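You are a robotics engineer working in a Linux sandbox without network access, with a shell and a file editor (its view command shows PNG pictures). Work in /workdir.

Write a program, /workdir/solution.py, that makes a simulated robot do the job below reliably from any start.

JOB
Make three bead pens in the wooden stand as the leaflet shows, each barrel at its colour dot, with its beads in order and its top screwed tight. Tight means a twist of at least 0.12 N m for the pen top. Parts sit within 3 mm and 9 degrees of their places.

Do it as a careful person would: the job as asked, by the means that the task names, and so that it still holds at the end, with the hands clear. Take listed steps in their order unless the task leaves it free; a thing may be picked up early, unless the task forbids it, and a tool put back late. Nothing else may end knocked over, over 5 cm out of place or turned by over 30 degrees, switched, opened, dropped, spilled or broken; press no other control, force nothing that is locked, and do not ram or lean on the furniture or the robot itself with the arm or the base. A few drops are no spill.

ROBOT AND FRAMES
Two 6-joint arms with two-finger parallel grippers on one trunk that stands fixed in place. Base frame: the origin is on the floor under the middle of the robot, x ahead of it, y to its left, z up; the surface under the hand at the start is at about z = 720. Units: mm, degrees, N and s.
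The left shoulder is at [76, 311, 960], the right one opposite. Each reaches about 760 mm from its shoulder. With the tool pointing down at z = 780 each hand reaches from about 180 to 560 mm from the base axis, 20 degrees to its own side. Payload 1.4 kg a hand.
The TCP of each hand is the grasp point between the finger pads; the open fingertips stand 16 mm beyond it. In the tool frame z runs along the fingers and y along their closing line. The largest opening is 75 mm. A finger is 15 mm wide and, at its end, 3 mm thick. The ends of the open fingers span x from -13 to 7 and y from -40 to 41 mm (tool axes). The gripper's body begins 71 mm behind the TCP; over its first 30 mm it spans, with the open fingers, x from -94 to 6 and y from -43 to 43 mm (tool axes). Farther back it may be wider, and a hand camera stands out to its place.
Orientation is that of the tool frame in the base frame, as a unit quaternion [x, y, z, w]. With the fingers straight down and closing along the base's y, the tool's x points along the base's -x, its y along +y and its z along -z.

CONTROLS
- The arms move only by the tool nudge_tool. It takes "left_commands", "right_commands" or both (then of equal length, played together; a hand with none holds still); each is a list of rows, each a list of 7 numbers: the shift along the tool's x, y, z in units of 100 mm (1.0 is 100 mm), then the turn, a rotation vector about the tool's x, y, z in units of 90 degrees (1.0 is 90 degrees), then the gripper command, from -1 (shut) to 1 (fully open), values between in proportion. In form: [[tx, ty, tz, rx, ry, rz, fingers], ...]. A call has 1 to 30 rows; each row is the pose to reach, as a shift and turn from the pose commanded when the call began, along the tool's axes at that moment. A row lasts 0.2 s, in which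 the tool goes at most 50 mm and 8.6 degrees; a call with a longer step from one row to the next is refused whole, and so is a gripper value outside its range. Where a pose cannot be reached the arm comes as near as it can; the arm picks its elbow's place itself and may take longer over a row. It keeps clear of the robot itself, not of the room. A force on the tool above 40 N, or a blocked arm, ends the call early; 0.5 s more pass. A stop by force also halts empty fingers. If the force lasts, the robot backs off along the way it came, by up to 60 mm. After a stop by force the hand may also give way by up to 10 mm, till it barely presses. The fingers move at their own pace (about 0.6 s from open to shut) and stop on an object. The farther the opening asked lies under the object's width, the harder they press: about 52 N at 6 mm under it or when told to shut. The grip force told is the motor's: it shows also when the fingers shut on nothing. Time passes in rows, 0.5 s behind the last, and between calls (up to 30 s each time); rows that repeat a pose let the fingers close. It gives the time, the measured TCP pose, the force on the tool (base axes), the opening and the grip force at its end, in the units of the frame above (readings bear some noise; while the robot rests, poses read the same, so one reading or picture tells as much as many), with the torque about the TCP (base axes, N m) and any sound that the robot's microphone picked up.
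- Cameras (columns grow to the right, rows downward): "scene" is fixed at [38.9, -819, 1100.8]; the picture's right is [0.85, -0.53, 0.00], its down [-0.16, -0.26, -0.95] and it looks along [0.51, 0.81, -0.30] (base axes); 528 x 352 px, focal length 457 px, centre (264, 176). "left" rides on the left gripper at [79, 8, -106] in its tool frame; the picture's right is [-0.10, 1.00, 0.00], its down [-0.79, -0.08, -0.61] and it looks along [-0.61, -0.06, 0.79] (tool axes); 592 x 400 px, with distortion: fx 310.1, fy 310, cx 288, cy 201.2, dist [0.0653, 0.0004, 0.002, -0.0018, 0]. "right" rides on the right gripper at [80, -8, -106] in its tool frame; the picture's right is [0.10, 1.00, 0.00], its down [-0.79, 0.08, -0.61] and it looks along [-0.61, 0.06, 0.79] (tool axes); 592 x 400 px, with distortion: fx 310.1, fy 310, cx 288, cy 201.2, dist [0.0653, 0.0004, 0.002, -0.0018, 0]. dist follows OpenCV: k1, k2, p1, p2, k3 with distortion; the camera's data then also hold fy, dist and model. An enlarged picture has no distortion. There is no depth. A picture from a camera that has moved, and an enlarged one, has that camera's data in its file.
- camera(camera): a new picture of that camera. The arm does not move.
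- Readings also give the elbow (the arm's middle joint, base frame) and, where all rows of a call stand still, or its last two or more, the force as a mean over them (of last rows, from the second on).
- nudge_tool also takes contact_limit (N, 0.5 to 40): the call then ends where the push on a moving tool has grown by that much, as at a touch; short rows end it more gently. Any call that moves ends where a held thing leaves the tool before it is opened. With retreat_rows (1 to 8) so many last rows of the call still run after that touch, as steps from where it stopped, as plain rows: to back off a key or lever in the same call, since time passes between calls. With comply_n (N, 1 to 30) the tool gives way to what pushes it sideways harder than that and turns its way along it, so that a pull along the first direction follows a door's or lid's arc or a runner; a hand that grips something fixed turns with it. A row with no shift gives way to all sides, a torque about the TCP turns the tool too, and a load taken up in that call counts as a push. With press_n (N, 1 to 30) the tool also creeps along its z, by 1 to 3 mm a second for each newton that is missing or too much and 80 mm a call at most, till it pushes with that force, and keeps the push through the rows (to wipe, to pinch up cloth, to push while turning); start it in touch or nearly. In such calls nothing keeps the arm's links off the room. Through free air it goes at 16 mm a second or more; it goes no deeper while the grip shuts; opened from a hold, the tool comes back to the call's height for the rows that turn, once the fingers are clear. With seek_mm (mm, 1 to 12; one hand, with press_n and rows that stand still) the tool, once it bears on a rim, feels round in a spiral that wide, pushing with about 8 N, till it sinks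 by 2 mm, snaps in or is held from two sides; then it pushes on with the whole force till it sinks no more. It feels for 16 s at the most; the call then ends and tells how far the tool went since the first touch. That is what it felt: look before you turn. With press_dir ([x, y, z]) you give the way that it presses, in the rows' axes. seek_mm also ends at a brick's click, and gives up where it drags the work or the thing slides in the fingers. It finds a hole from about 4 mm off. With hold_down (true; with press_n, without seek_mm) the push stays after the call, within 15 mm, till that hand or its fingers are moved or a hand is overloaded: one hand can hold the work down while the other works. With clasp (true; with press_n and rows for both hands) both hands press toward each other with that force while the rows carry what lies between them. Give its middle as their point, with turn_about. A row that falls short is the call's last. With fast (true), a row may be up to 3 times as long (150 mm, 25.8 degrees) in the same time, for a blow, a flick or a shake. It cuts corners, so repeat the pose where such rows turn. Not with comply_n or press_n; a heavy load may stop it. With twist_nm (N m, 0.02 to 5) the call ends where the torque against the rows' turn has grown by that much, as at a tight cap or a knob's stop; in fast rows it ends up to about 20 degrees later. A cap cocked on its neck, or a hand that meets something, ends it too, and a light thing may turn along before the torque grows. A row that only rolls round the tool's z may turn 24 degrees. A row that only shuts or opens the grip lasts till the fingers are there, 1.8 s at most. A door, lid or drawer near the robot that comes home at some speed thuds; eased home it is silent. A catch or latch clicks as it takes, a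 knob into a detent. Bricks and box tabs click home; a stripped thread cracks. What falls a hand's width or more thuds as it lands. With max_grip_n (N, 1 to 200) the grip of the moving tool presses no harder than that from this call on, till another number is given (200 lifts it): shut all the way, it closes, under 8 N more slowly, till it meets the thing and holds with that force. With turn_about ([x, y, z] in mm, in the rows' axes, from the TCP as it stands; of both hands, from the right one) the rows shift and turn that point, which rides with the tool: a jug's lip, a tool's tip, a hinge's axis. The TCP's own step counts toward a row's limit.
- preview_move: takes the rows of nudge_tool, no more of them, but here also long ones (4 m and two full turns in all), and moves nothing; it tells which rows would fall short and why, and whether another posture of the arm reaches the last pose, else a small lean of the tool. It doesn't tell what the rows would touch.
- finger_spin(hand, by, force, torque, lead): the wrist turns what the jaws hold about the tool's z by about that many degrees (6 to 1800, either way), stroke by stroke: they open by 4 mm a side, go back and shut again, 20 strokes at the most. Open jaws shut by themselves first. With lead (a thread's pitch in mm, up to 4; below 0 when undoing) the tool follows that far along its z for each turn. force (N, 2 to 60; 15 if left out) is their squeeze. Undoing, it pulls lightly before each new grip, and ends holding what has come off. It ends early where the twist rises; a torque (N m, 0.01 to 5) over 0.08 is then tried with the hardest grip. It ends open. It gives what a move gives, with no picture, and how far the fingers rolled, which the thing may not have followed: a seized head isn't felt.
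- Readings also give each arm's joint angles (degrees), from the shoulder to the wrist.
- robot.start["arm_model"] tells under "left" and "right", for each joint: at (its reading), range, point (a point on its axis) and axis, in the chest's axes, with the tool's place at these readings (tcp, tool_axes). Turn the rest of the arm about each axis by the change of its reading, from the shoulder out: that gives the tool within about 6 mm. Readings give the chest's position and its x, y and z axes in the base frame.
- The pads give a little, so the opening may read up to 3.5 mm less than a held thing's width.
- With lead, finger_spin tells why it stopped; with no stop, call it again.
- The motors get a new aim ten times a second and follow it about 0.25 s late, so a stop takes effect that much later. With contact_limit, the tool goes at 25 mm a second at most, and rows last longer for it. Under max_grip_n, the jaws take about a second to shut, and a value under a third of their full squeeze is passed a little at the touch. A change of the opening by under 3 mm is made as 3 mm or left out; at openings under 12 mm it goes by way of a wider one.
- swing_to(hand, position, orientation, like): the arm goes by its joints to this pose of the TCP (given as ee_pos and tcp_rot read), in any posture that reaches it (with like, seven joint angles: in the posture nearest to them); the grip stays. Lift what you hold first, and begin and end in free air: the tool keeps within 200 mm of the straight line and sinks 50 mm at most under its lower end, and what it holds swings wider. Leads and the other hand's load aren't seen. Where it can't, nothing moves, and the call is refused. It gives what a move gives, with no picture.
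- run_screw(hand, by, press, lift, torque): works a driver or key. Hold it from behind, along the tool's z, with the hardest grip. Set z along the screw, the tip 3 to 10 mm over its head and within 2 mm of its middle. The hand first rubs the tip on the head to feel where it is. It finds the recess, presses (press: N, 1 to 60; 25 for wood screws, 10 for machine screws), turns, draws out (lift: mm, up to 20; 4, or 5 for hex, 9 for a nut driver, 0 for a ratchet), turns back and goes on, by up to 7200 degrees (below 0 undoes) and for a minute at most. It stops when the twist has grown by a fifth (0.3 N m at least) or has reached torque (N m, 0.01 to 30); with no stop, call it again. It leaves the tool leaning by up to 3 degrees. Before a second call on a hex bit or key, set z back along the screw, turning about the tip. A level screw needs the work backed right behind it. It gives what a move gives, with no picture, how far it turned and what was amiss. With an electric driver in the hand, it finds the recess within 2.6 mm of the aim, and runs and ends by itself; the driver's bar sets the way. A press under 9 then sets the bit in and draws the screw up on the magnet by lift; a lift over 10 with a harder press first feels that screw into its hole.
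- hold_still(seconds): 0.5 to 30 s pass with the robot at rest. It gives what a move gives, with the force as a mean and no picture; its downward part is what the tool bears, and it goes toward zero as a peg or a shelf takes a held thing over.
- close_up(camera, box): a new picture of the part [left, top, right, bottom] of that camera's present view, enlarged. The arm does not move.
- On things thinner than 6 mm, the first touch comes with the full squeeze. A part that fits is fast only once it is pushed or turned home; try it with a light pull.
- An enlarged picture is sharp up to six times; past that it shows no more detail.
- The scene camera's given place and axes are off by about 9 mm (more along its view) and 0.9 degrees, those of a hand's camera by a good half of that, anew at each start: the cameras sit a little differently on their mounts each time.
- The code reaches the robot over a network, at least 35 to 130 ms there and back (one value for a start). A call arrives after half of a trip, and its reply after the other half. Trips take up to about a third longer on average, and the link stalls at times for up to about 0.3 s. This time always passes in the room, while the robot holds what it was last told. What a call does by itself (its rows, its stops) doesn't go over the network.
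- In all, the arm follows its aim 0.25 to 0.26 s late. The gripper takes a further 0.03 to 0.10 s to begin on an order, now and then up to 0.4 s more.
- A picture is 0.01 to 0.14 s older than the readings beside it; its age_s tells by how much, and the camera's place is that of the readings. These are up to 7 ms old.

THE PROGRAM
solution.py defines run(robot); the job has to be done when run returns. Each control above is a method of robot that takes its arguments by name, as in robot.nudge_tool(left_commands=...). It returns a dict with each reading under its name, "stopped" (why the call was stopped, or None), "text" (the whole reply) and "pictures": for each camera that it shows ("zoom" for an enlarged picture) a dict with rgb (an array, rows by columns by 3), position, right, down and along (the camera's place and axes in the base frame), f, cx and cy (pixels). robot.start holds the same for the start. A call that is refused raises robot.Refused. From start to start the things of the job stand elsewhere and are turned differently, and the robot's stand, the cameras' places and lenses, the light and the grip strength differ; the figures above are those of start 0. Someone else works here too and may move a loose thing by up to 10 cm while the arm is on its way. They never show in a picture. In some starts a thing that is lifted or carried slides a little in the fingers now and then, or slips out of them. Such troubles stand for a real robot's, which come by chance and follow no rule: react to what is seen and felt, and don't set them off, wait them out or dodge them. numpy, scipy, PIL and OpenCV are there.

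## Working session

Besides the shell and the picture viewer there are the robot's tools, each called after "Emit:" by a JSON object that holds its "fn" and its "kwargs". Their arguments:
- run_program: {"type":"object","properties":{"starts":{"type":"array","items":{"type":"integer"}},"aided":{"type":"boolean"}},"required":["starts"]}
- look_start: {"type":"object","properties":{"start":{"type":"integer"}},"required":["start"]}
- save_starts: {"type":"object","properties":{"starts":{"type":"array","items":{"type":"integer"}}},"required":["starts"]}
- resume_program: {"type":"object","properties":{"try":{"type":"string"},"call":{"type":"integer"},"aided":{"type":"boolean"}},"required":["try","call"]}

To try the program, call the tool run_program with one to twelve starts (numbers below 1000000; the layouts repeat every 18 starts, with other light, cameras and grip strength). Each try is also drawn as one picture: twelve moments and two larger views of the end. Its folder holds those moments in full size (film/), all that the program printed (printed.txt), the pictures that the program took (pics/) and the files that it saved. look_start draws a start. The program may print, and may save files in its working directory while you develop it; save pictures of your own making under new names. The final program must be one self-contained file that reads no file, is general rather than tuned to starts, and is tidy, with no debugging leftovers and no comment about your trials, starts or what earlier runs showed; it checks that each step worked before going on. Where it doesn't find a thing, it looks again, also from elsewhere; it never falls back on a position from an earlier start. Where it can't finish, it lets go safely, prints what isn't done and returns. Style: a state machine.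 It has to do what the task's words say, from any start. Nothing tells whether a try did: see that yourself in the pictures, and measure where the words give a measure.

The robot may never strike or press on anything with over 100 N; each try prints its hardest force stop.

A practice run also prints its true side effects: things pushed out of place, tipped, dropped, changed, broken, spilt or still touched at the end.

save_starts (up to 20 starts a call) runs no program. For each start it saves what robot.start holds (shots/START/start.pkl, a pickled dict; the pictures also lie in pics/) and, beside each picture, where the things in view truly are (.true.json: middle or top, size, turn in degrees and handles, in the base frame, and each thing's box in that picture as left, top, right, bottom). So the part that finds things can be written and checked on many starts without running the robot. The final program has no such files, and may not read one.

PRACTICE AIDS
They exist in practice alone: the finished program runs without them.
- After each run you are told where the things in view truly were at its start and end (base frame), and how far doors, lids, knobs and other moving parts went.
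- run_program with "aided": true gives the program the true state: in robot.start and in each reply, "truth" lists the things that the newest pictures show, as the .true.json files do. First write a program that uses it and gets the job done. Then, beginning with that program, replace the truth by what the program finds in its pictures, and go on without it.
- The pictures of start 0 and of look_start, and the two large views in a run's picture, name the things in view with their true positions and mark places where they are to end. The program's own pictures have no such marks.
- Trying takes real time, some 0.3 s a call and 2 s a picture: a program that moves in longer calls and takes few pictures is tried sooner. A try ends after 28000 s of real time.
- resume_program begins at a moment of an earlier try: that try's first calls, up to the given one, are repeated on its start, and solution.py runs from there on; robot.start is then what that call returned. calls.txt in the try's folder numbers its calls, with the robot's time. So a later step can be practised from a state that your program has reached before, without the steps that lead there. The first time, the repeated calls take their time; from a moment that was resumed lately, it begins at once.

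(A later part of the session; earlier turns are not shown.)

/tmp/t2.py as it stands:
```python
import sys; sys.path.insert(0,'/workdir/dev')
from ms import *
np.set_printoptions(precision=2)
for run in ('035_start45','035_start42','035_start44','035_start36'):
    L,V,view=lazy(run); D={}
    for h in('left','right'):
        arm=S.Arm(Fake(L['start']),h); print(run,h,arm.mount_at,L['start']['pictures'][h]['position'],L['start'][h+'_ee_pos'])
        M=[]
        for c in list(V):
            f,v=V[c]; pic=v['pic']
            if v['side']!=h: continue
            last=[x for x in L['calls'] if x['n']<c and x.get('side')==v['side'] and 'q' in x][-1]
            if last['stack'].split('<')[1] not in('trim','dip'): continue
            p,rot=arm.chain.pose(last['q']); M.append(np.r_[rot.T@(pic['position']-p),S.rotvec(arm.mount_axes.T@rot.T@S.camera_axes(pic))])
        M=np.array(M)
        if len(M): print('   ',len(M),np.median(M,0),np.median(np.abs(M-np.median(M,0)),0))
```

```bash
cd /workdir; cat src/80_job.py; cat dev/hooks.py dev/r3.py; cat dev/t2.py; cat dev/ed.py
```

```text
# ---------------------------------------------------------------- the job, as a state machine

MOST_SETBACKS = 10


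class Job(Worker):
    """Each state is a method that returns the next state; any trouble leads to the state recover."""

    def __init__(self, robot):
        super().__init__(robot)
        self.faults = (Trouble, robot.Refused)
        self.pen = self.kind = self.part = self.stance = None
        self.last_seen = self.failed = None
        self.tally = Counter()
        self.given_up = []

    def run(self):
        state = self.look_round
        while state:
            try:
                dbg('STATE', state.__name__, self.pen and self.pen.colour, self.kind, max(arm.reply['time_s'] for arm in self.arms))
                HOOK(self, state)
                state = state()
            except self.faults as trouble:
                print("Trouble:", trouble)
                dbg('TROUBLE', trouble)
                self.failed = state.__name__
                self.tally[self.pen, self.kind] += 1
                state = self.recover if self.setbacks < MOST_SETBACKS + 4 else self.finish

    @property
    def setbacks(self):
        """How often the present step has been held up."""
        return self.tally[self.pen, self.kind]

    def in_turn(self, *choices):
        """The first choice at first, and the next one after each setback."""
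        return choices[self.setbacks % len(choices)]

    def look_round(self):
        self.survey()
        return self.choose

    def choose(self):
        """Goes by the leaflet: the barrels, the beads layer by layer, the tops, and then the screwing."""
        pens = [pen for pen in self.room.pens if not pen.tight and pen not in self.given_up]
        if not pens:
            return self.finish
        self.pen = min(pens, key=lambda pen: pen.seated + pen.layers)
        self.kind = self.pen.due
        if self.setbacks >= MOST_SETBACKS:
            return self.give_up
        if self.kind is None:
            return self.screw
        if self.kind == "barrel":
            return self.fetch_barrel
        return self.fetch if self.listed(self.kind) else self.search_table

    def search_table(self):
        """Looks all over the table for a part of the kind that is due."""
        if not self.look_everywhere(self.kind):
            self.tally[self.pen, self.kind] += 3
            raise Trouble("no %s part is to be found" % self.kind)
        return self.fetch

    def look_again(self):
        """Finds out what has become of a bead or top that is no longer where it was listed."""
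        self.room.parts = [part for part in self.room.parts if part is not self.part]
        self.look_near(self.kind, self.last_seen)
        return self.choose

    def fetch_barrel(self):
        self.part = self.find_barrel(self.pen.colour)
        grip = barrel_grip(self.room, self.part, self.pen)
        if not grip:
            raise Trouble("the %s barrel is out of reach" % self.pen.colour)
        self.park(self.room.other(grip.arm))
        self.take_barrel(self.part, grip)
        return self.place

    def fetch(self):
        """Takes the handiest part of the kind that is due; one that lies badly is first moved."""
        plans = [(plan_grip(self.room, part, self.pen), part) for part in self.listed(self.kind)]
        grip, self.part = min(plans, key=lambda plan: plan[0].cost if plan[0] else np.inf)
        self.last_seen = self.part.centre
        for again in (False, True):
            if grip is None:
                raise Trouble("the %s part is out of reach" % self.kind)
            dbg('grip', self.kind, grip.direct, grip.arm.side, self.part.centre, grip.yaw, grip.tilt, grip.last_tilt, grip.cost)
            self.room.tried.append(grip)
            self.park(self.room.other(grip.arm))
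            self.confirm(self.part, self.reach_for(self.part, grip))
            if again or self.part.suits(grip.yaw):
                break
            self.room.tried.pop()
            grip = plan_grip(self.room, self.part, self.pen)
        self.take(self.part, grip)
        return self.place if grip.direct else self.move

    def move(self):
        """Puts the held part down where it can be taken better."""
        self.last_seen = self.set_down(self.pen)
        self.tally[self.pen, self.kind] += 1
        return self.look_again

    def place(self):
        self.last_seen = self.pen.socket.at
        self.held.tries += 1
        self.park(self.room.other(self.held.arm))
        if self.kind == "barrel":
            self.seat(self.pen, self.in_turn(105, 75, 125, 55))
        else:
            self.thread(self.pen, self.in_turn(58, 58, 70, 48))
        return self.check

    def check(self):
        """Looks whether the part has come to its place."""
        pen = self.pen
        if not self.has_layer(pen, pen.layers if pen.seated else -1, self.watcher):
            raise Trouble("the %s part is not on the %s pen" % (self.kind, pen.colour))
        pen.layers += pen.seated
        pen.seated = True
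        return self.choose

    def screw(self):
        choices = stances(self.room, self.pen)
        if not choices:
            raise Trouble("the hands cannot both reach the %s pen" % self.pen.colour)
        stance = choices[min(self.setbacks // 2 * 3, len(choices) - 1)]
        dbg('stance', stance.holder.side, stance.yaw, stance.tilt, stance.first, stance.last)
        self.park(stance.turner)
        self.stance = stance
        self.hold_barrel(self.pen, stance, self.in_turn(2.0, 5.0, 0.0))
        self.tighten(self.pen, stance)
        return self.leave

    def leave(self):
        stance, self.stance = self.stance, None
        self.leave_pen(stance)
        if self.pen.tight and not self.has_layer(self.pen, 4):
            self.pen.tight = False
            raise Trouble("the %s pen does not stand complete" % self.pen.colour)
        return self.choose if self.pen.tight else self.inspect

    def recover(self):
        """Takes the hands away from the work, and decides how to go on."""
        if self.pen is None:
            return self.look_round
        if self.stance:
            return self.leave
        if self.held:
            self.held.arm.rise(25, pace=5)
            if self.held.lost:
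                self.last_seen, self.held = self.held.arm.pose()[0], None
        if self.failed in ("check", "leave") or (self.failed == "place" and self.setbacks > 1):
            return self.inspect
        return self.resume

    def inspect(self):
        """Looks whether the stand has been moved, or the pen has lost its last part."""
        self.find_pens()
        if self.pen.layers and not self.has_layer(self.pen, self.pen.layers - 1):
            self.pen.layers -= 1
            self.pen.turned = self.pen.excess = 0.0
        return self.resume

    def resume(self):
        """Tries the step again, with a new grip if the old one is in doubt."""
        held = self.held
        if not held:
            return self.look_again if self.kind in KINDS and self.failed != "search_table" else self.choose
        if self.setbacks >= MOST_SETBACKS:
            return self.give_up
        sound = held.grip.direct and held.tries < 2 and not held.shifted and self.kind == self.pen.due
        return self.place if held.part.barrel or sound else self.move

    def give_up(self):
        """Leaves a pen unfinished, with nothing in the hands, and goes on with the others."""
        if self.held and self.held.part.barrel:
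            self.put_back()
        elif self.held:
            self.set_down(self.pen)
        self.given_up.append(self.pen)
        return self.choose

    def finish(self):
        for arm in self.arms:
            try:
                self.park(arm)
            except self.faults:
                print("The %s hand could not be taken home." % arm.side)
        done = [pen.colour for pen in self.room.pens if pen.tight]
        for colour in LEAFLET:
            if colour not in done:
                print("Not done: the %s pen." % colour)


def run(robot):
    Job(robot).run()

import pickle,time,os,io
np.set_printoptions(precision=2,suppress=True,linewidth=160)
VIEWS=[]; CALLS=[]; TAG=['']; ARMS={}
_vi=View.__init__
def _vinit(self,arm,q,picture):
    _vi(self,arm,q,picture)
    VIEWS.append(dict(side=arm.side,q=q.copy(),errors=arm.errors.copy(),white=arm.white.copy(),width=arm.width,pic={k:v for k,v in picture.items() if k!='rgb'},t=arm.reply['time_s'],tag=caller(),call=COUNT[0]))
View.__init__=_vinit
COUNT=[0]
_rd=Arm.read
def _read(self,reply):
    _rd(self,reply); p,rot=self.pose()
    if CALLS: CALLS[-1].update(side=self.side,p=p,yt=np.array(yaw_and_tilt(rot)),q=self.q.copy(),aim=self.aim.copy(),aimp=self.true_pose(self.aim)[0],force=self.force,torque=np.array(reply[self.side+'_ft_torque']),w=self.width,sq=self.squeeze)
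Arm.read=_read
class Proxy:
    def __init__(s,robot): s._r=robot; s.start=robot.start; s.Refused=robot.Refused
    def __getattr__(s,name):
        f=getattr(s._r,name)
        def g(**k):
            COUNT[0]+=1
            fr=sys._getframe(1); st=[]
            while fr and len(st)<5: st.append(fr.f_code.co_name); fr=fr.f_back
            e=dict(n=COUNT[0],name=name,tag=TAG[0],stack='<'.join(st),rows=len(k.get('left_commands',k.get('right_commands',[])))); CALLS.append(e)
            r=f(**k)
            e.update(t=r.get('time_s'),stopped=r.get('stopped'),notes=[l for l in r['text'].split('\n') if not l.startswith(('left_','right_','time_s','chest'))][:4] if name not in('close_up','camera') else [],truth=r.get('truth'))
            return r
        return g
import sys
def save_log(robot,**more):
    pickle.dump(dict(views=VIEWS,calls=CALLS,start=START[0],**more),open('log.pkl','wb'))
START=[None]
def wrap_robot(robot):
    START[0]=robot.start; return Proxy(robot)
def _names(): return {id(v):k for k,v in globals().items() if isinstance(v,(type,Shape)) and getattr(v,'__module__','')==View.__module__}
def snap(obj,label=''):
    names=_names()
    class P(pickle.Pickler):
        def persistent_id(s,o):
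            if isinstance(o,Proxy): return 'robot'
            if isinstance(o,type) and o.__name__=='Refused': return 'refused'
            if isinstance(o,np.ndarray) and o.ndim==3 and o.dtype==np.uint8: return 'none'
            return names.get(id(o))
    with open('snap_%d.pkl'%COUNT[0],'wb') as f: P(f,4).dump((obj,COUNT[0],START[0]))
    if label: print('snap',COUNT[0],label)
def unsnap(robot,path):
    class U(pickle.Unpickler):
        def persistent_load(s,k): return robot if k=='robot' else robot.Refused if k=='refused' else None if k=='none' else globals()[k]
        def find_class(s,m,n): return robot.Refused if n.endswith('Refused') else super().find_class(m,n)
    obj,COUNT[0],START[0]=U(open(path,'rb')).load(); return obj
def show(arm,tag=''):
    p,rot=arm.pose(); r=arm.reply
    print(tag,r['time_s'],arm.side[0],p,np.array(yaw_and_tilt(rot)),'F',arm.force,'w',arm.width,arm.squeeze,r['stopped'] or '')
def tell(robot,name,near,tag=''):
    for cam in ('left','right','scene'):
        T=robot.camera(camera=cam).get('truth') or []
        c=[t for t in T if name in t['name'] and np.linalg.norm(np.array(t['centre'])-near)<35]
        if c: break
    print('  truth',tag,[(t['name'],t['centre'],t['tilt'],t['yaw']) for t in c])
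def resume(robot):
    import glob
    for f in sorted(glob.glob('/workdir/runs/*/snap_*.pkl'),key=os.path.getmtime)[::-1][:60]:
        try: obj=unsnap(robot,f)
        except Exception as e: continue
        if all(np.abs(np.array(robot.start[a.side+'_joint angles'])[JOINTS]-a.q).max()<0.6 for a in obj.arms) and abs(max(a.reply['time_s'] for a in obj.arms)-robot.start['time_s'])<3:
            print('resumed',f); return obj
    raise SystemExit('no snapshot')
DBG=[]
def dbg(*a):
    TAG[0]=' '.join(str(x) for x in a[:2] if isinstance(x,str))
    line='%4d '%COUNT[0]+' '.join('%.2f'%x if isinstance(x,(float,np.floating)) else str(np.round(x,1)) if isinstance(x,np.ndarray) else str(x) for x in a)
    open('dbg.txt','a').write(line+'\n')
def caller():
    fr=sys._getframe(2)
    while fr.f_code.co_name in('look','<listcomp>','<genexpr>','_vinit'): fr=fr.f_back
    return fr.f_code.co_name
def STATE(arm):
    if 'truth' not in arm.reply: return
    v=arm.look(4,at=arm.locate(HEEL)-20*UP); T=CALLS[-1]['truth'] or []; p=arm.locate(HEEL)
    c=[t for t in T if np.linalg.norm(np.array(t['centre'])[:2]-p[:2])<20 and ('top' in t['name'] or 'barrel' in t['name'])]
    dbg('  st',[(t['name'][4],t['centre'],t['foot_top_z'],t['yaw']) for t in c])
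def HOOK(job,state): pass
SHORT=0
RES=[]; FULL=[0.7]

class Abort(Exception): pass
TROUBLES=[0]; SHORT=0; LIMIT=10
def HOOK(job,state):
    n=state.__name__
    if n=='choose': snap(job); save_log(job.arms[0].robot)
    if n=='recover': TROUBLES[0]+=1
    if TROUBLES[0]>LIMIT or COUNT[0]>2200: raise Abort('too many troubles')
def run(robot):
    robot=wrap_robot(robot)
    try: Job(robot).run()
    except Abort as e: print('ABORT',e)
    finally: save_log(robot)
from ms import *
for run,n,k in (('040_start93',974,0),('040_start101',1396,1)):
    j=before(run,n); pen=j.room.pens[k]; ch=S.stances(j.room,pen)
    for a in j.arms: a.q=a.joints_for(np.array([255,410*a.sign,960.]),S.attitude(20*a.sign,5))[0]; a.width=a.opening=30
    for st in ch[:24:3]:
        arm=st.holder; rot=S.attitude(st.yaw,S.HOLD_TILT); out=[]
        for back,up in ((0,0),(12,3),(24,6),(24,30),(24,60),(0,100)):
            p=pen.waist+up*S.UP-back*S.level(st.yaw)-rot@S.HOLD_POINT; q,miss=arm.joints_for(p,rot)
            c,r=S.body(arm,q,30); pl=S.box_distance(c,*S.PLATE)-r
            out.append('%.0f/%.0f(%d)m%.0f'%(j.room.clearance(arm,q,30),pl.min(),pl.argmin()-len(r),miss))
        p=pen.waist+6*S.UP-24*S.level(st.yaw)-rot@S.HOLD_POINT
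        print(arm.side,st.yaw,st.tilt,st.first,st.last,out,j.room.way_to(arm,p,st.yaw,S.HOLD_TILT,()) is not None)
def sub(p,pairs):
    p='/workdir/src/'+p; s=open(p).read()
    for a,b in pairs:
        assert s.count(a)==1,(p,a,s.count(a))
        s=s.replace(a,b)
    open(p,'w').write(s)
def between(p,start,end,new):
    p='/workdir/src/'+p; s=open(p).read(); a=s.index(start); b=s.index(end,a) if end else len(s)
    open(p,'w').write(s[:a]+new+s[b:])
```

```bash
cd /workdir; cat src/60_survey.py src/40_calibrate.py
```

```text
# ---------------------------------------------------------------- looking round

# Where the cameras look: a point of the board's left half, the hand's swing and tilt, and the distance.
STATIONS = ((-155, 330, 0, 0, 280), (10, 320, -15, 15, 260), (0, 90, 15, 20, 270), (-150, 100, 25, 0, 280),
            (-15, 0, -15, 35, 240))
FAR_STATIONS = ((110, 40, -40, 15, 260), (140, 230, 0, 20, 280), (80, 450, 0, 15, 280), (-110, 520, 10, 0, 280),
                (-170, 230, -30, 0, 230), (-90, 20, -40, 0, 230))


class Scout:
    """Moves the cameras about, and keeps the room and the calibration up with what they show."""

    def __init__(self, robot):
        self.arms = [Arm(robot, side) for side in ("left", "right")]
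        self.room = Room(self.arms)
        self.calibration = Calibration(self.arms)
        self.held = None
        self.tips = []
        self.views, self.visited = [], []

    # ---- moving

    def travel(self, arm, p, yaw, tilt, hands_gap=20.0):
        load = self.held.load if self.held and self.held.arm is arm else ()
        for _ in range(2):
            if not arm.in_step:
                arm.resync()
            path = self.room.way_to(arm, p, yaw, tilt, load, hands_gap)
            if path is None:
                raise Trouble("no clear way for the %s arm" % arm.side)
            if arm.follow(path):
                return
        raise Trouble("the %s arm did not get through" % arm.side)

    def park(self, arm):
        home = np.array([255.0, 410.0 * arm.sign, 960.0])
        if np.linalg.norm(arm.pose()[0] - home) > 25:
            self.travel(arm, home, 20.0 * arm.sign, 5.0)

    def face(self, arm, target, yaw, tilt, distance, **wishes):
        """Brings an arm's camera to bear on a target; tells whether it could."""
        for pose in itertools.islice(self.room.viewpoints(arm, target, yaw, tilt, distance, **wishes), 3):
            try:
                self.travel(arm, *pose)
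                return True
            except Trouble:
                continue
        return False

    def azimuth(self, arm, point):
        return heading(point - arm.chain.base)

    # ---- the first survey

    def measure_fingers(self, arm):
        """Notes where the open fingertips show, until they have been seen well twice."""
        if sum(seen.view.arm is arm for seen in self.tips) < 4:
            view = arm.look(2.4, at=arm.locate(HEEL))
            pair = [fingertip(view, side, arm.width) for side in (-1, 1)]
            if all(pair):
                self.tips += pair

    def find_stand(self):
        """Sets the board's rough place from the first sockets that a wide picture shows."""
        views, found = [], []
        for x, y, tilt in ((290, 200, 8), (350, 150, 20), (240, 150, 0), (380, 300, 20)):
            for arm in self.arms:
                arm.opening = FULL_OPENING
                at = np.array([x, y * arm.sign, 960.0])
                self.travel(arm, at, -20.0 * arm.sign, tilt)
                views.append(arm.look())
                arm.white = mat_colour([view for view in views if view.arm is arm])
                self.measure_fingers(arm)
                found += sockets(views[-1])
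            if len(found) >= 2:
                break
        else:
            raise Trouble("the stand is not to be seen")
        offsets = {colour + " socket": (1 - k) * SOCKET_PITCH for k, colour in enumerate(LEAFLET)}
        self.room.origin = np.median([seen.anchor * [1, 1, 0] - [0, offsets[seen.kind], 0] for seen in found], 0)
        return views

    def sweep(self, arm, stations):
        """Pictures of an arm's half of the board, in postures like those of its work."""
        views = []
        self.park(self.room.other(arm))
        for x, y, swing, tilt, distance in stations:
            target = self.room.on_board([x, y * arm.sign, STAND_TOP_Z + 5])
            if self.face(arm, target, self.azimuth(arm, target) + swing * arm.sign, tilt, distance):
                views += [arm.look()] + [arm.look(2.4, centre=np.array([column, 0])) for column in (172, 412)]
                self.measure_fingers(arm)
        return views

    def survey(self):
        views = self.find_stand()
        for arm in self.arms:
            views += self.sweep(arm, STATIONS)
            arm.white = mat_colour([view for view in views if view.arm is arm and view.f < 400])
        self.calibrate(views)
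        self.list_barrels(views)
        self.views, self.visited = views, [part.centre for part in self.room.parts]
        for kind in KINDS:
            self.follow_leads(kind)

    def calibrate(self, views):
        """Calibrates on the things that are one of a kind, then on all sockets and upright beads."""
        seen = [one for view in views for one in sockets(view) + upright_beads(view)]
        single = [one for one in seen if sum(one.kind in layers for layers in LEAFLET.values()) < 2]
        for chosen, apart, leeway in ((single, np.inf, 2.0), (seen, 7.0, 0.3)):
            self.calibration = Calibration(self.arms)
            for one in self.tips:
                self.calibration.add(one, noise=0.12)
            groups = self.group(chosen, apart)
            marks = [self.mark(group, leeway) for group in groups]
            self.room.pens = []
            for colour in LEAFLET:
                own = [mark for mark, group in zip(marks, groups) if group[0].kind == colour + " socket"]
                if not own:
                    raise Trouble("the %s dot is not to be seen" % colour)
                self.room.pens.append(Pen(colour, own[0]))
            row = sorted((pen.socket for pen in self.room.pens), key=lambda mark: mark.at[1])
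            self.calibration.spans = [(a, b, SOCKET_PITCH) for a, b in zip(row, row[1:])]
            self.calibration.solve(12)
            self.room.align()
            for view in views:
                view.place()
        self.room.parts = []
        for mark, group in zip(marks, groups):
            kind = group[0].kind
            if len(group) > 1 and self.missing(kind) > 0:
                self.room.parts.append(Part(kind, mark, KINDS[kind][0].mouth, UP))

    def resting(self, seen):
        """Where the anchor of something seen is, given that it rests on the mat or on the table."""
        at = seen.view.on_level(seen.pixel, seen.anchor[2])
        if seen.kind in KINDS and self.room.off_mat(at) > 3:
            return seen.view.on_level(seen.pixel, seen.anchor[2] - MAT_Z + TABLE_Z)
        return at

    def group(self, seen, apart):
        """Sorts sightings into groups that show the same thing, the best seen first."""
        groups = []
        for one in sorted(seen, key=lambda one: -one.score):
            for group in groups:
                if group[0].kind == one.kind and np.linalg.norm(self.resting(group[0]) - self.resting(one)) < apart:
                    group.append(one)
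                    break
            else:
                groups.append([one])
        return sorted(groups, key=lambda group: -sum(one.score for one in group))

    def mark(self, group, leeway):
        """A new mark for a group of sightings, which go into the calibration."""
        at = np.median([self.resting(one) for one in group], 0)
        at[2] = self.resting(group[0])[2]
        mark = Mark(at, 4.0 if group[0].kind in KINDS and abs(self.room.off_mat(at) - 3) < 4 else leeway)
        for one in group:
            self.calibration.add(one, mark, 0.3 + 0.3 / one.view.scale(at))
        return mark

    def list_barrels(self, views):
        neck = self.room.on_board(RACK + (BARREL_LENGTH - COLLAR) * UP)
        seen = [one for view in views if view.shows(neck, -60) for one in barrels_near(view, neck)]
        self.room.barrels = []
        for colour in (pen.colour for pen in self.room.pens if not pen.seated):
            for group in self.group([one for one in seen if one.kind == colour + " barrel"], 7.0)[:1]:
                self.room.barrels.append(Part(colour, self.mark(group, 1.5), axis=UP, barrel=True))
        self.calibration.solve(2)

    def find_barrel(self, colour):
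        """The barrel of a colour; the rack is looked at anew if it is not listed."""
        if all(barrel.kind != colour for barrel in self.room.barrels):
            neck = self.room.on_board(RACK + (BARREL_LENGTH - COLLAR) * UP)
            self.list_barrels(self.surroundings(neck, 30))
        for barrel in self.room.barrels:
            if barrel.kind == colour:
                return barrel
        raise Trouble("the %s barrel is not to be found" % colour)

    def find_pens(self):
        """Looks whether the stand has been moved, and if so notes where its sockets are now."""
        views = self.surroundings(self.room.origin + STAND_TOP_Z * UP, 30)
        for pen in self.room.pens:
            if pen.seated:
                anchor, seen = pen.neck, [barrel_near(view, pen.colour, pen.neck, 40) for view in views]
            else:
                anchor = pen.socket.at
                seen = [one for view in views for one in sockets(view) if one.kind == pen.colour + " socket"]
            planes = [plane for one in seen if one for plane in one.view.planes(one.pixel)]
            if len(planes) > 2:
                shift = (meeting(planes, anchor, (50, 50, 2)) - anchor) * [1, 1, 0]
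                dbg('pen moved', pen.colour, shift)
                if np.linalg.norm(shift) > 5:
                    pen.socket = Mark(pen.socket.at + shift, pen.socket.leeway)
        self.room.align()

    # ---- finding beads and tops

    def listed(self, kind):
        return [part for part in self.room.parts if part.kind == kind]

    def missing(self, kind):
        """How many parts of a kind the pens still need beyond those that are listed."""
        return sum(LEAFLET[pen.colour][pen.layers:].count(kind) for pen in self.room.pens) - len(self.listed(kind))

    def nearer_arm(self, point):
        return self.arms[int(point[1] < 0)]

    def follow_leads(self, kind):
        """Studies the likeliest new places that the latest views show, until no part of a kind is missing."""
        if self.missing(kind) <= 0:
            return
        seen, rest = [], KINDS[kind][0].height / 2
        for view in self.views:
            view.place()
            places = view.on_level(view.project(likely_places(view, kind)), MAT_Z + rest)
            seen += filter(None, (part_near(view, kind, at, 6) for at in places[self.room.gaps(places) > 0]))
        places = [np.median([self.resting(one) for one in group], 0) for group in self.group(seen, 7.0)]
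        fresh = (at for at in places if all(np.linalg.norm(at - old) > 10 for old in self.visited))
        for at in itertools.islice(fresh, self.missing(kind) + 3):
            if self.missing(kind) > 0:
                self.study(kind, at)

    def study(self, kind, at):
        """Looks closely at a place and lists the part that lies there, with the way it lies."""
        arm, shape, sightings, looks = self.nearer_arm(at), KINDS[kind][0], [], 0
        self.visited.append(at)
        if sum(np.linalg.norm(at - old) < 8 for old in self.room.empty_grips) > 1:
            return
        self.park(self.room.other(arm))
        for swing in (0, 55, -55, 100, -100):
            if looks - len(sightings) == 2 or len(sightings) == 3:
                break
            if not self.face(arm, at, self.azimuth(arm, at) + swing, 5, 200, sway=(30, 45, 60)):
                continue
            view, looks = arm.look(4, at=at), looks + 1
            for bead in upright_beads(view):
                if bead.score > 0.5 and np.linalg.norm(self.resting(bead) - at) < 14:
                    dbg('study upright', kind, bead.kind, bead.score)
                    return self.enter([bead], KINDS[bead.kind][0].mouth, UP)
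            seen = part_near(view, kind, view.on_level(view.project(at), MAT_Z + shape.height / 2), 9)
            dbg('study', kind, at, seen and seen.score)
            if seen:
                sightings.append(seen)
                at = self.resting(seen)
        if sightings:
            axis, score = resting_axis(sightings, shape)
            if score > (0.5 if is_grey(kind) else 0.62) + 0.08 * (len(sightings) == 1):
                self.enter(sightings, 0.0, axis)

    def enter(self, sightings, rise, axis):
        """Lists a part in place of any other that was thought to be there."""
        part = Part(sightings[0].kind, self.mark(sightings, 0.7), rise, axis, heading(axis))
        self.calibration.solve(2)
        self.room.parts = [old for old in self.room.parts if np.linalg.norm(old.centre - part.centre) > 9] + [part]

    def surroundings(self, at, tilt=0):
        """Wide pictures of the table round a point."""
        arm, views = self.room.other(self.held.arm) if self.held else self.nearer_arm(at), []
        self.park(self.room.other(arm))
        for swing in (-25, 25):
            if self.face(arm, at, self.azimuth(arm, at) + swing, tilt, 300):
                views.append(arm.look())
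        return views

    def search(self, kind, views):
        self.views, self.visited = views, [part.centre for part in self.room.parts]
        self.follow_leads(kind)

    def look_near(self, kind, last_seen):
        """Looks for a missing part at and round the place where it was last seen."""
        at = last_seen * [1, 1, 0] + (self.room.floor(last_seen) + 7) * UP
        if self.room.gaps(at) > 0:
            self.study(kind, at)
        if self.missing(kind) > 0:
            self.search(kind, self.surroundings(at))

    def look_everywhere(self, kind):
        """Looks ever farther afield until a part of this kind is listed; tells whether it is."""
        for stations, arm in itertools.product((STATIONS, FAR_STATIONS), self.arms):
            self.search(kind, self.sweep(arm, stations))
            if self.listed(kind):
                return True
        return False

    def confirm(self, part, view):
        """Checks in a close view that a part still lies as listed, and refines its place."""
        beads = [bead for bead in upright_beads(view) if bead.kind == part.kind] if part.rise else []
        seen = min(beads, key=lambda bead: np.linalg.norm(bead.anchor - part.mark.at), default=None)
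        if seen is None or np.linalg.norm(self.resting(seen) - part.mark.at) > 10:
            patch = Patch(view, part.centre, (22, 22))
            shift, score, _ = fit_outline(patch, part.centre, part.shape, 7, part.axis)
            gap = colour_gap(body_colour(patch, shift, 0.4 * part.shape.width), KINDS[part.kind][1])
            dbg('confirm by outline', part.kind, score, gap)
            if score < 0.36 or gap > 0.6:
                raise Trouble("the %s part is not where it was" % part.kind)
            at = view.on_level(patch.pixel(shift), part.centre[2]) + part.rise * UP
            seen = Seen(part.kind, view, view.project(at), at, score)
        at = view.on_level(seen.pixel, part.mark.at[2])
        dbg('confirm', part.kind, seen.score, at - part.mark.at)
        if np.linalg.norm(at - part.mark.at) > 4:
            part.mark = Mark(at, part.mark.leeway)
        self.calibration.add(seen, part.mark, 0.2)
        self.calibration.solve(2)
        view.place()
        part.facing = fit_outline(Patch(view, part.centre), part.centre, part.shape, 2.0, part.axis)[2]

# ---------------------------------------------------------------- calibration

@dataclass(eq=False)
class Mark:
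    """A point that stands still in the room, at a height known to within leeway."""
    at: np.ndarray
    leeway: float
    z: float = field(init=False)

    def __post_init__(self):
        self.at, self.z = np.array(self.at), self.at[2]


class Calibration:
    """Fits the errors of both arms and the places of marks to all that the cameras saw."""

    def __init__(self, arms):
        self.arms = arms
        self.sightings = []
        self.spans = []

    def add(self, seen, mark=None, noise=0.4):
        """Notes a sighting of a mark or, without one, of a point of the camera's own hand."""
        view = seen.view
        slope = (seen.pixel - view.centre) / view.f
        self.sightings.append((view.arm, view.q, slope, mark, seen.anchor, noise))

    def solve(self, rounds=4):
        marks = list(dict.fromkeys(s[3] for s in self.sightings if s[3] is not None))
        count = len(Arm.USUAL_ERRORS)
        first = count * len(self.arms)
        prior = np.r_[np.tile(Arm.USUAL_ERRORS, len(self.arms)), np.ravel([(*m.at[:2], m.z) for m in marks])]
        spread = np.r_[np.tile(Arm.ERROR_SPREAD, len(self.arms)), np.ravel([(100, 100, m.leeway) for m in marks])]
        x = np.r_[np.ravel([arm.errors for arm in self.arms]), np.ravel([m.at for m in marks])]
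        for _ in range(rounds):
            firmness = 1 / (spread ** 2 + (prior - x) ** 2 / 6)
            normal, pull = np.diag(firmness), (prior - x) * firmness
            self.misses = []
            for k, arm in enumerate(self.arms):
                own = [s for s in self.sightings if s[0] is arm]
                if own:
                    columns = np.array([first + 3 * marks.index(s[3]) if s[3] else -1 for s in own])
                    miss, jac = self.linearise(arm, own, x, slice(k * count, (k + 1) * count), columns)
                    weight = np.repeat(1 / (1 + (miss ** 2).sum(1) / 4), 2)
                    normal += jac.T @ (jac * weight[:, None])
                    pull -= jac.T @ (miss.ravel() * weight)
                    self.misses.append(miss)
            for a, b, length in self.spans:
                i, j = (first + 3 * marks.index(mark) for mark in (a, b))
                between, row = x[j:j + 3] - x[i:i + 3], np.zeros(len(x))
                row[i:i + 3], row[j:j + 3] = -unit(between), unit(between)
                normal += np.outer(row, row) / 0.1 ** 2
                pull += row * (length - np.linalg.norm(between)) / 0.1 ** 2
            x = x + np.linalg.solve(normal, pull)
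        for k, arm in enumerate(self.arms):
            arm.errors = x[k * count:(k + 1) * count]
        for mark, at in zip(marks, x[first:].reshape(-1, 3)):
            mark.at = at

    @staticmethod
    def linearise(arm, sightings, x, errors, columns):
        """The misses of one arm's sightings, in units of their noise, and how they change with x."""
        _, q, slopes, _, anchors, noise = (np.array(column) for column in zip(*sightings))
        fixed = columns >= 0
        spots = x[columns[:, None] + np.arange(3)]

        def misses(values, shift=0.0):
            p, rot = arm.true_pose(q, values)
            at, axes = arm.camera_pose(q, values)
            points = np.where(fixed[:, None], spots + shift, p + np.einsum("nij,nj->ni", rot, anchors))
            local = np.einsum("ni,nij->nj", points - at, axes)
            return (local[:, :2] - slopes * local[:, 2:]) / (noise * np.sqrt(1 + (slopes ** 2).sum(1)))[:, None]

        miss = misses(x[errors])
        jac = np.zeros(miss.shape + x.shape)
        for k, step in enumerate(np.eye(len(x[errors])) * 1e-3):
            jac[:, :, errors.start + k] = (misses(x[errors] + step) - miss) * 1e3
        for k, step in enumerate(np.eye(3)):
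            jac[fixed, :, columns[fixed] + k] = (misses(x[errors], step) - miss)[fixed]
        return miss, jac.reshape(-1, len(x))
```

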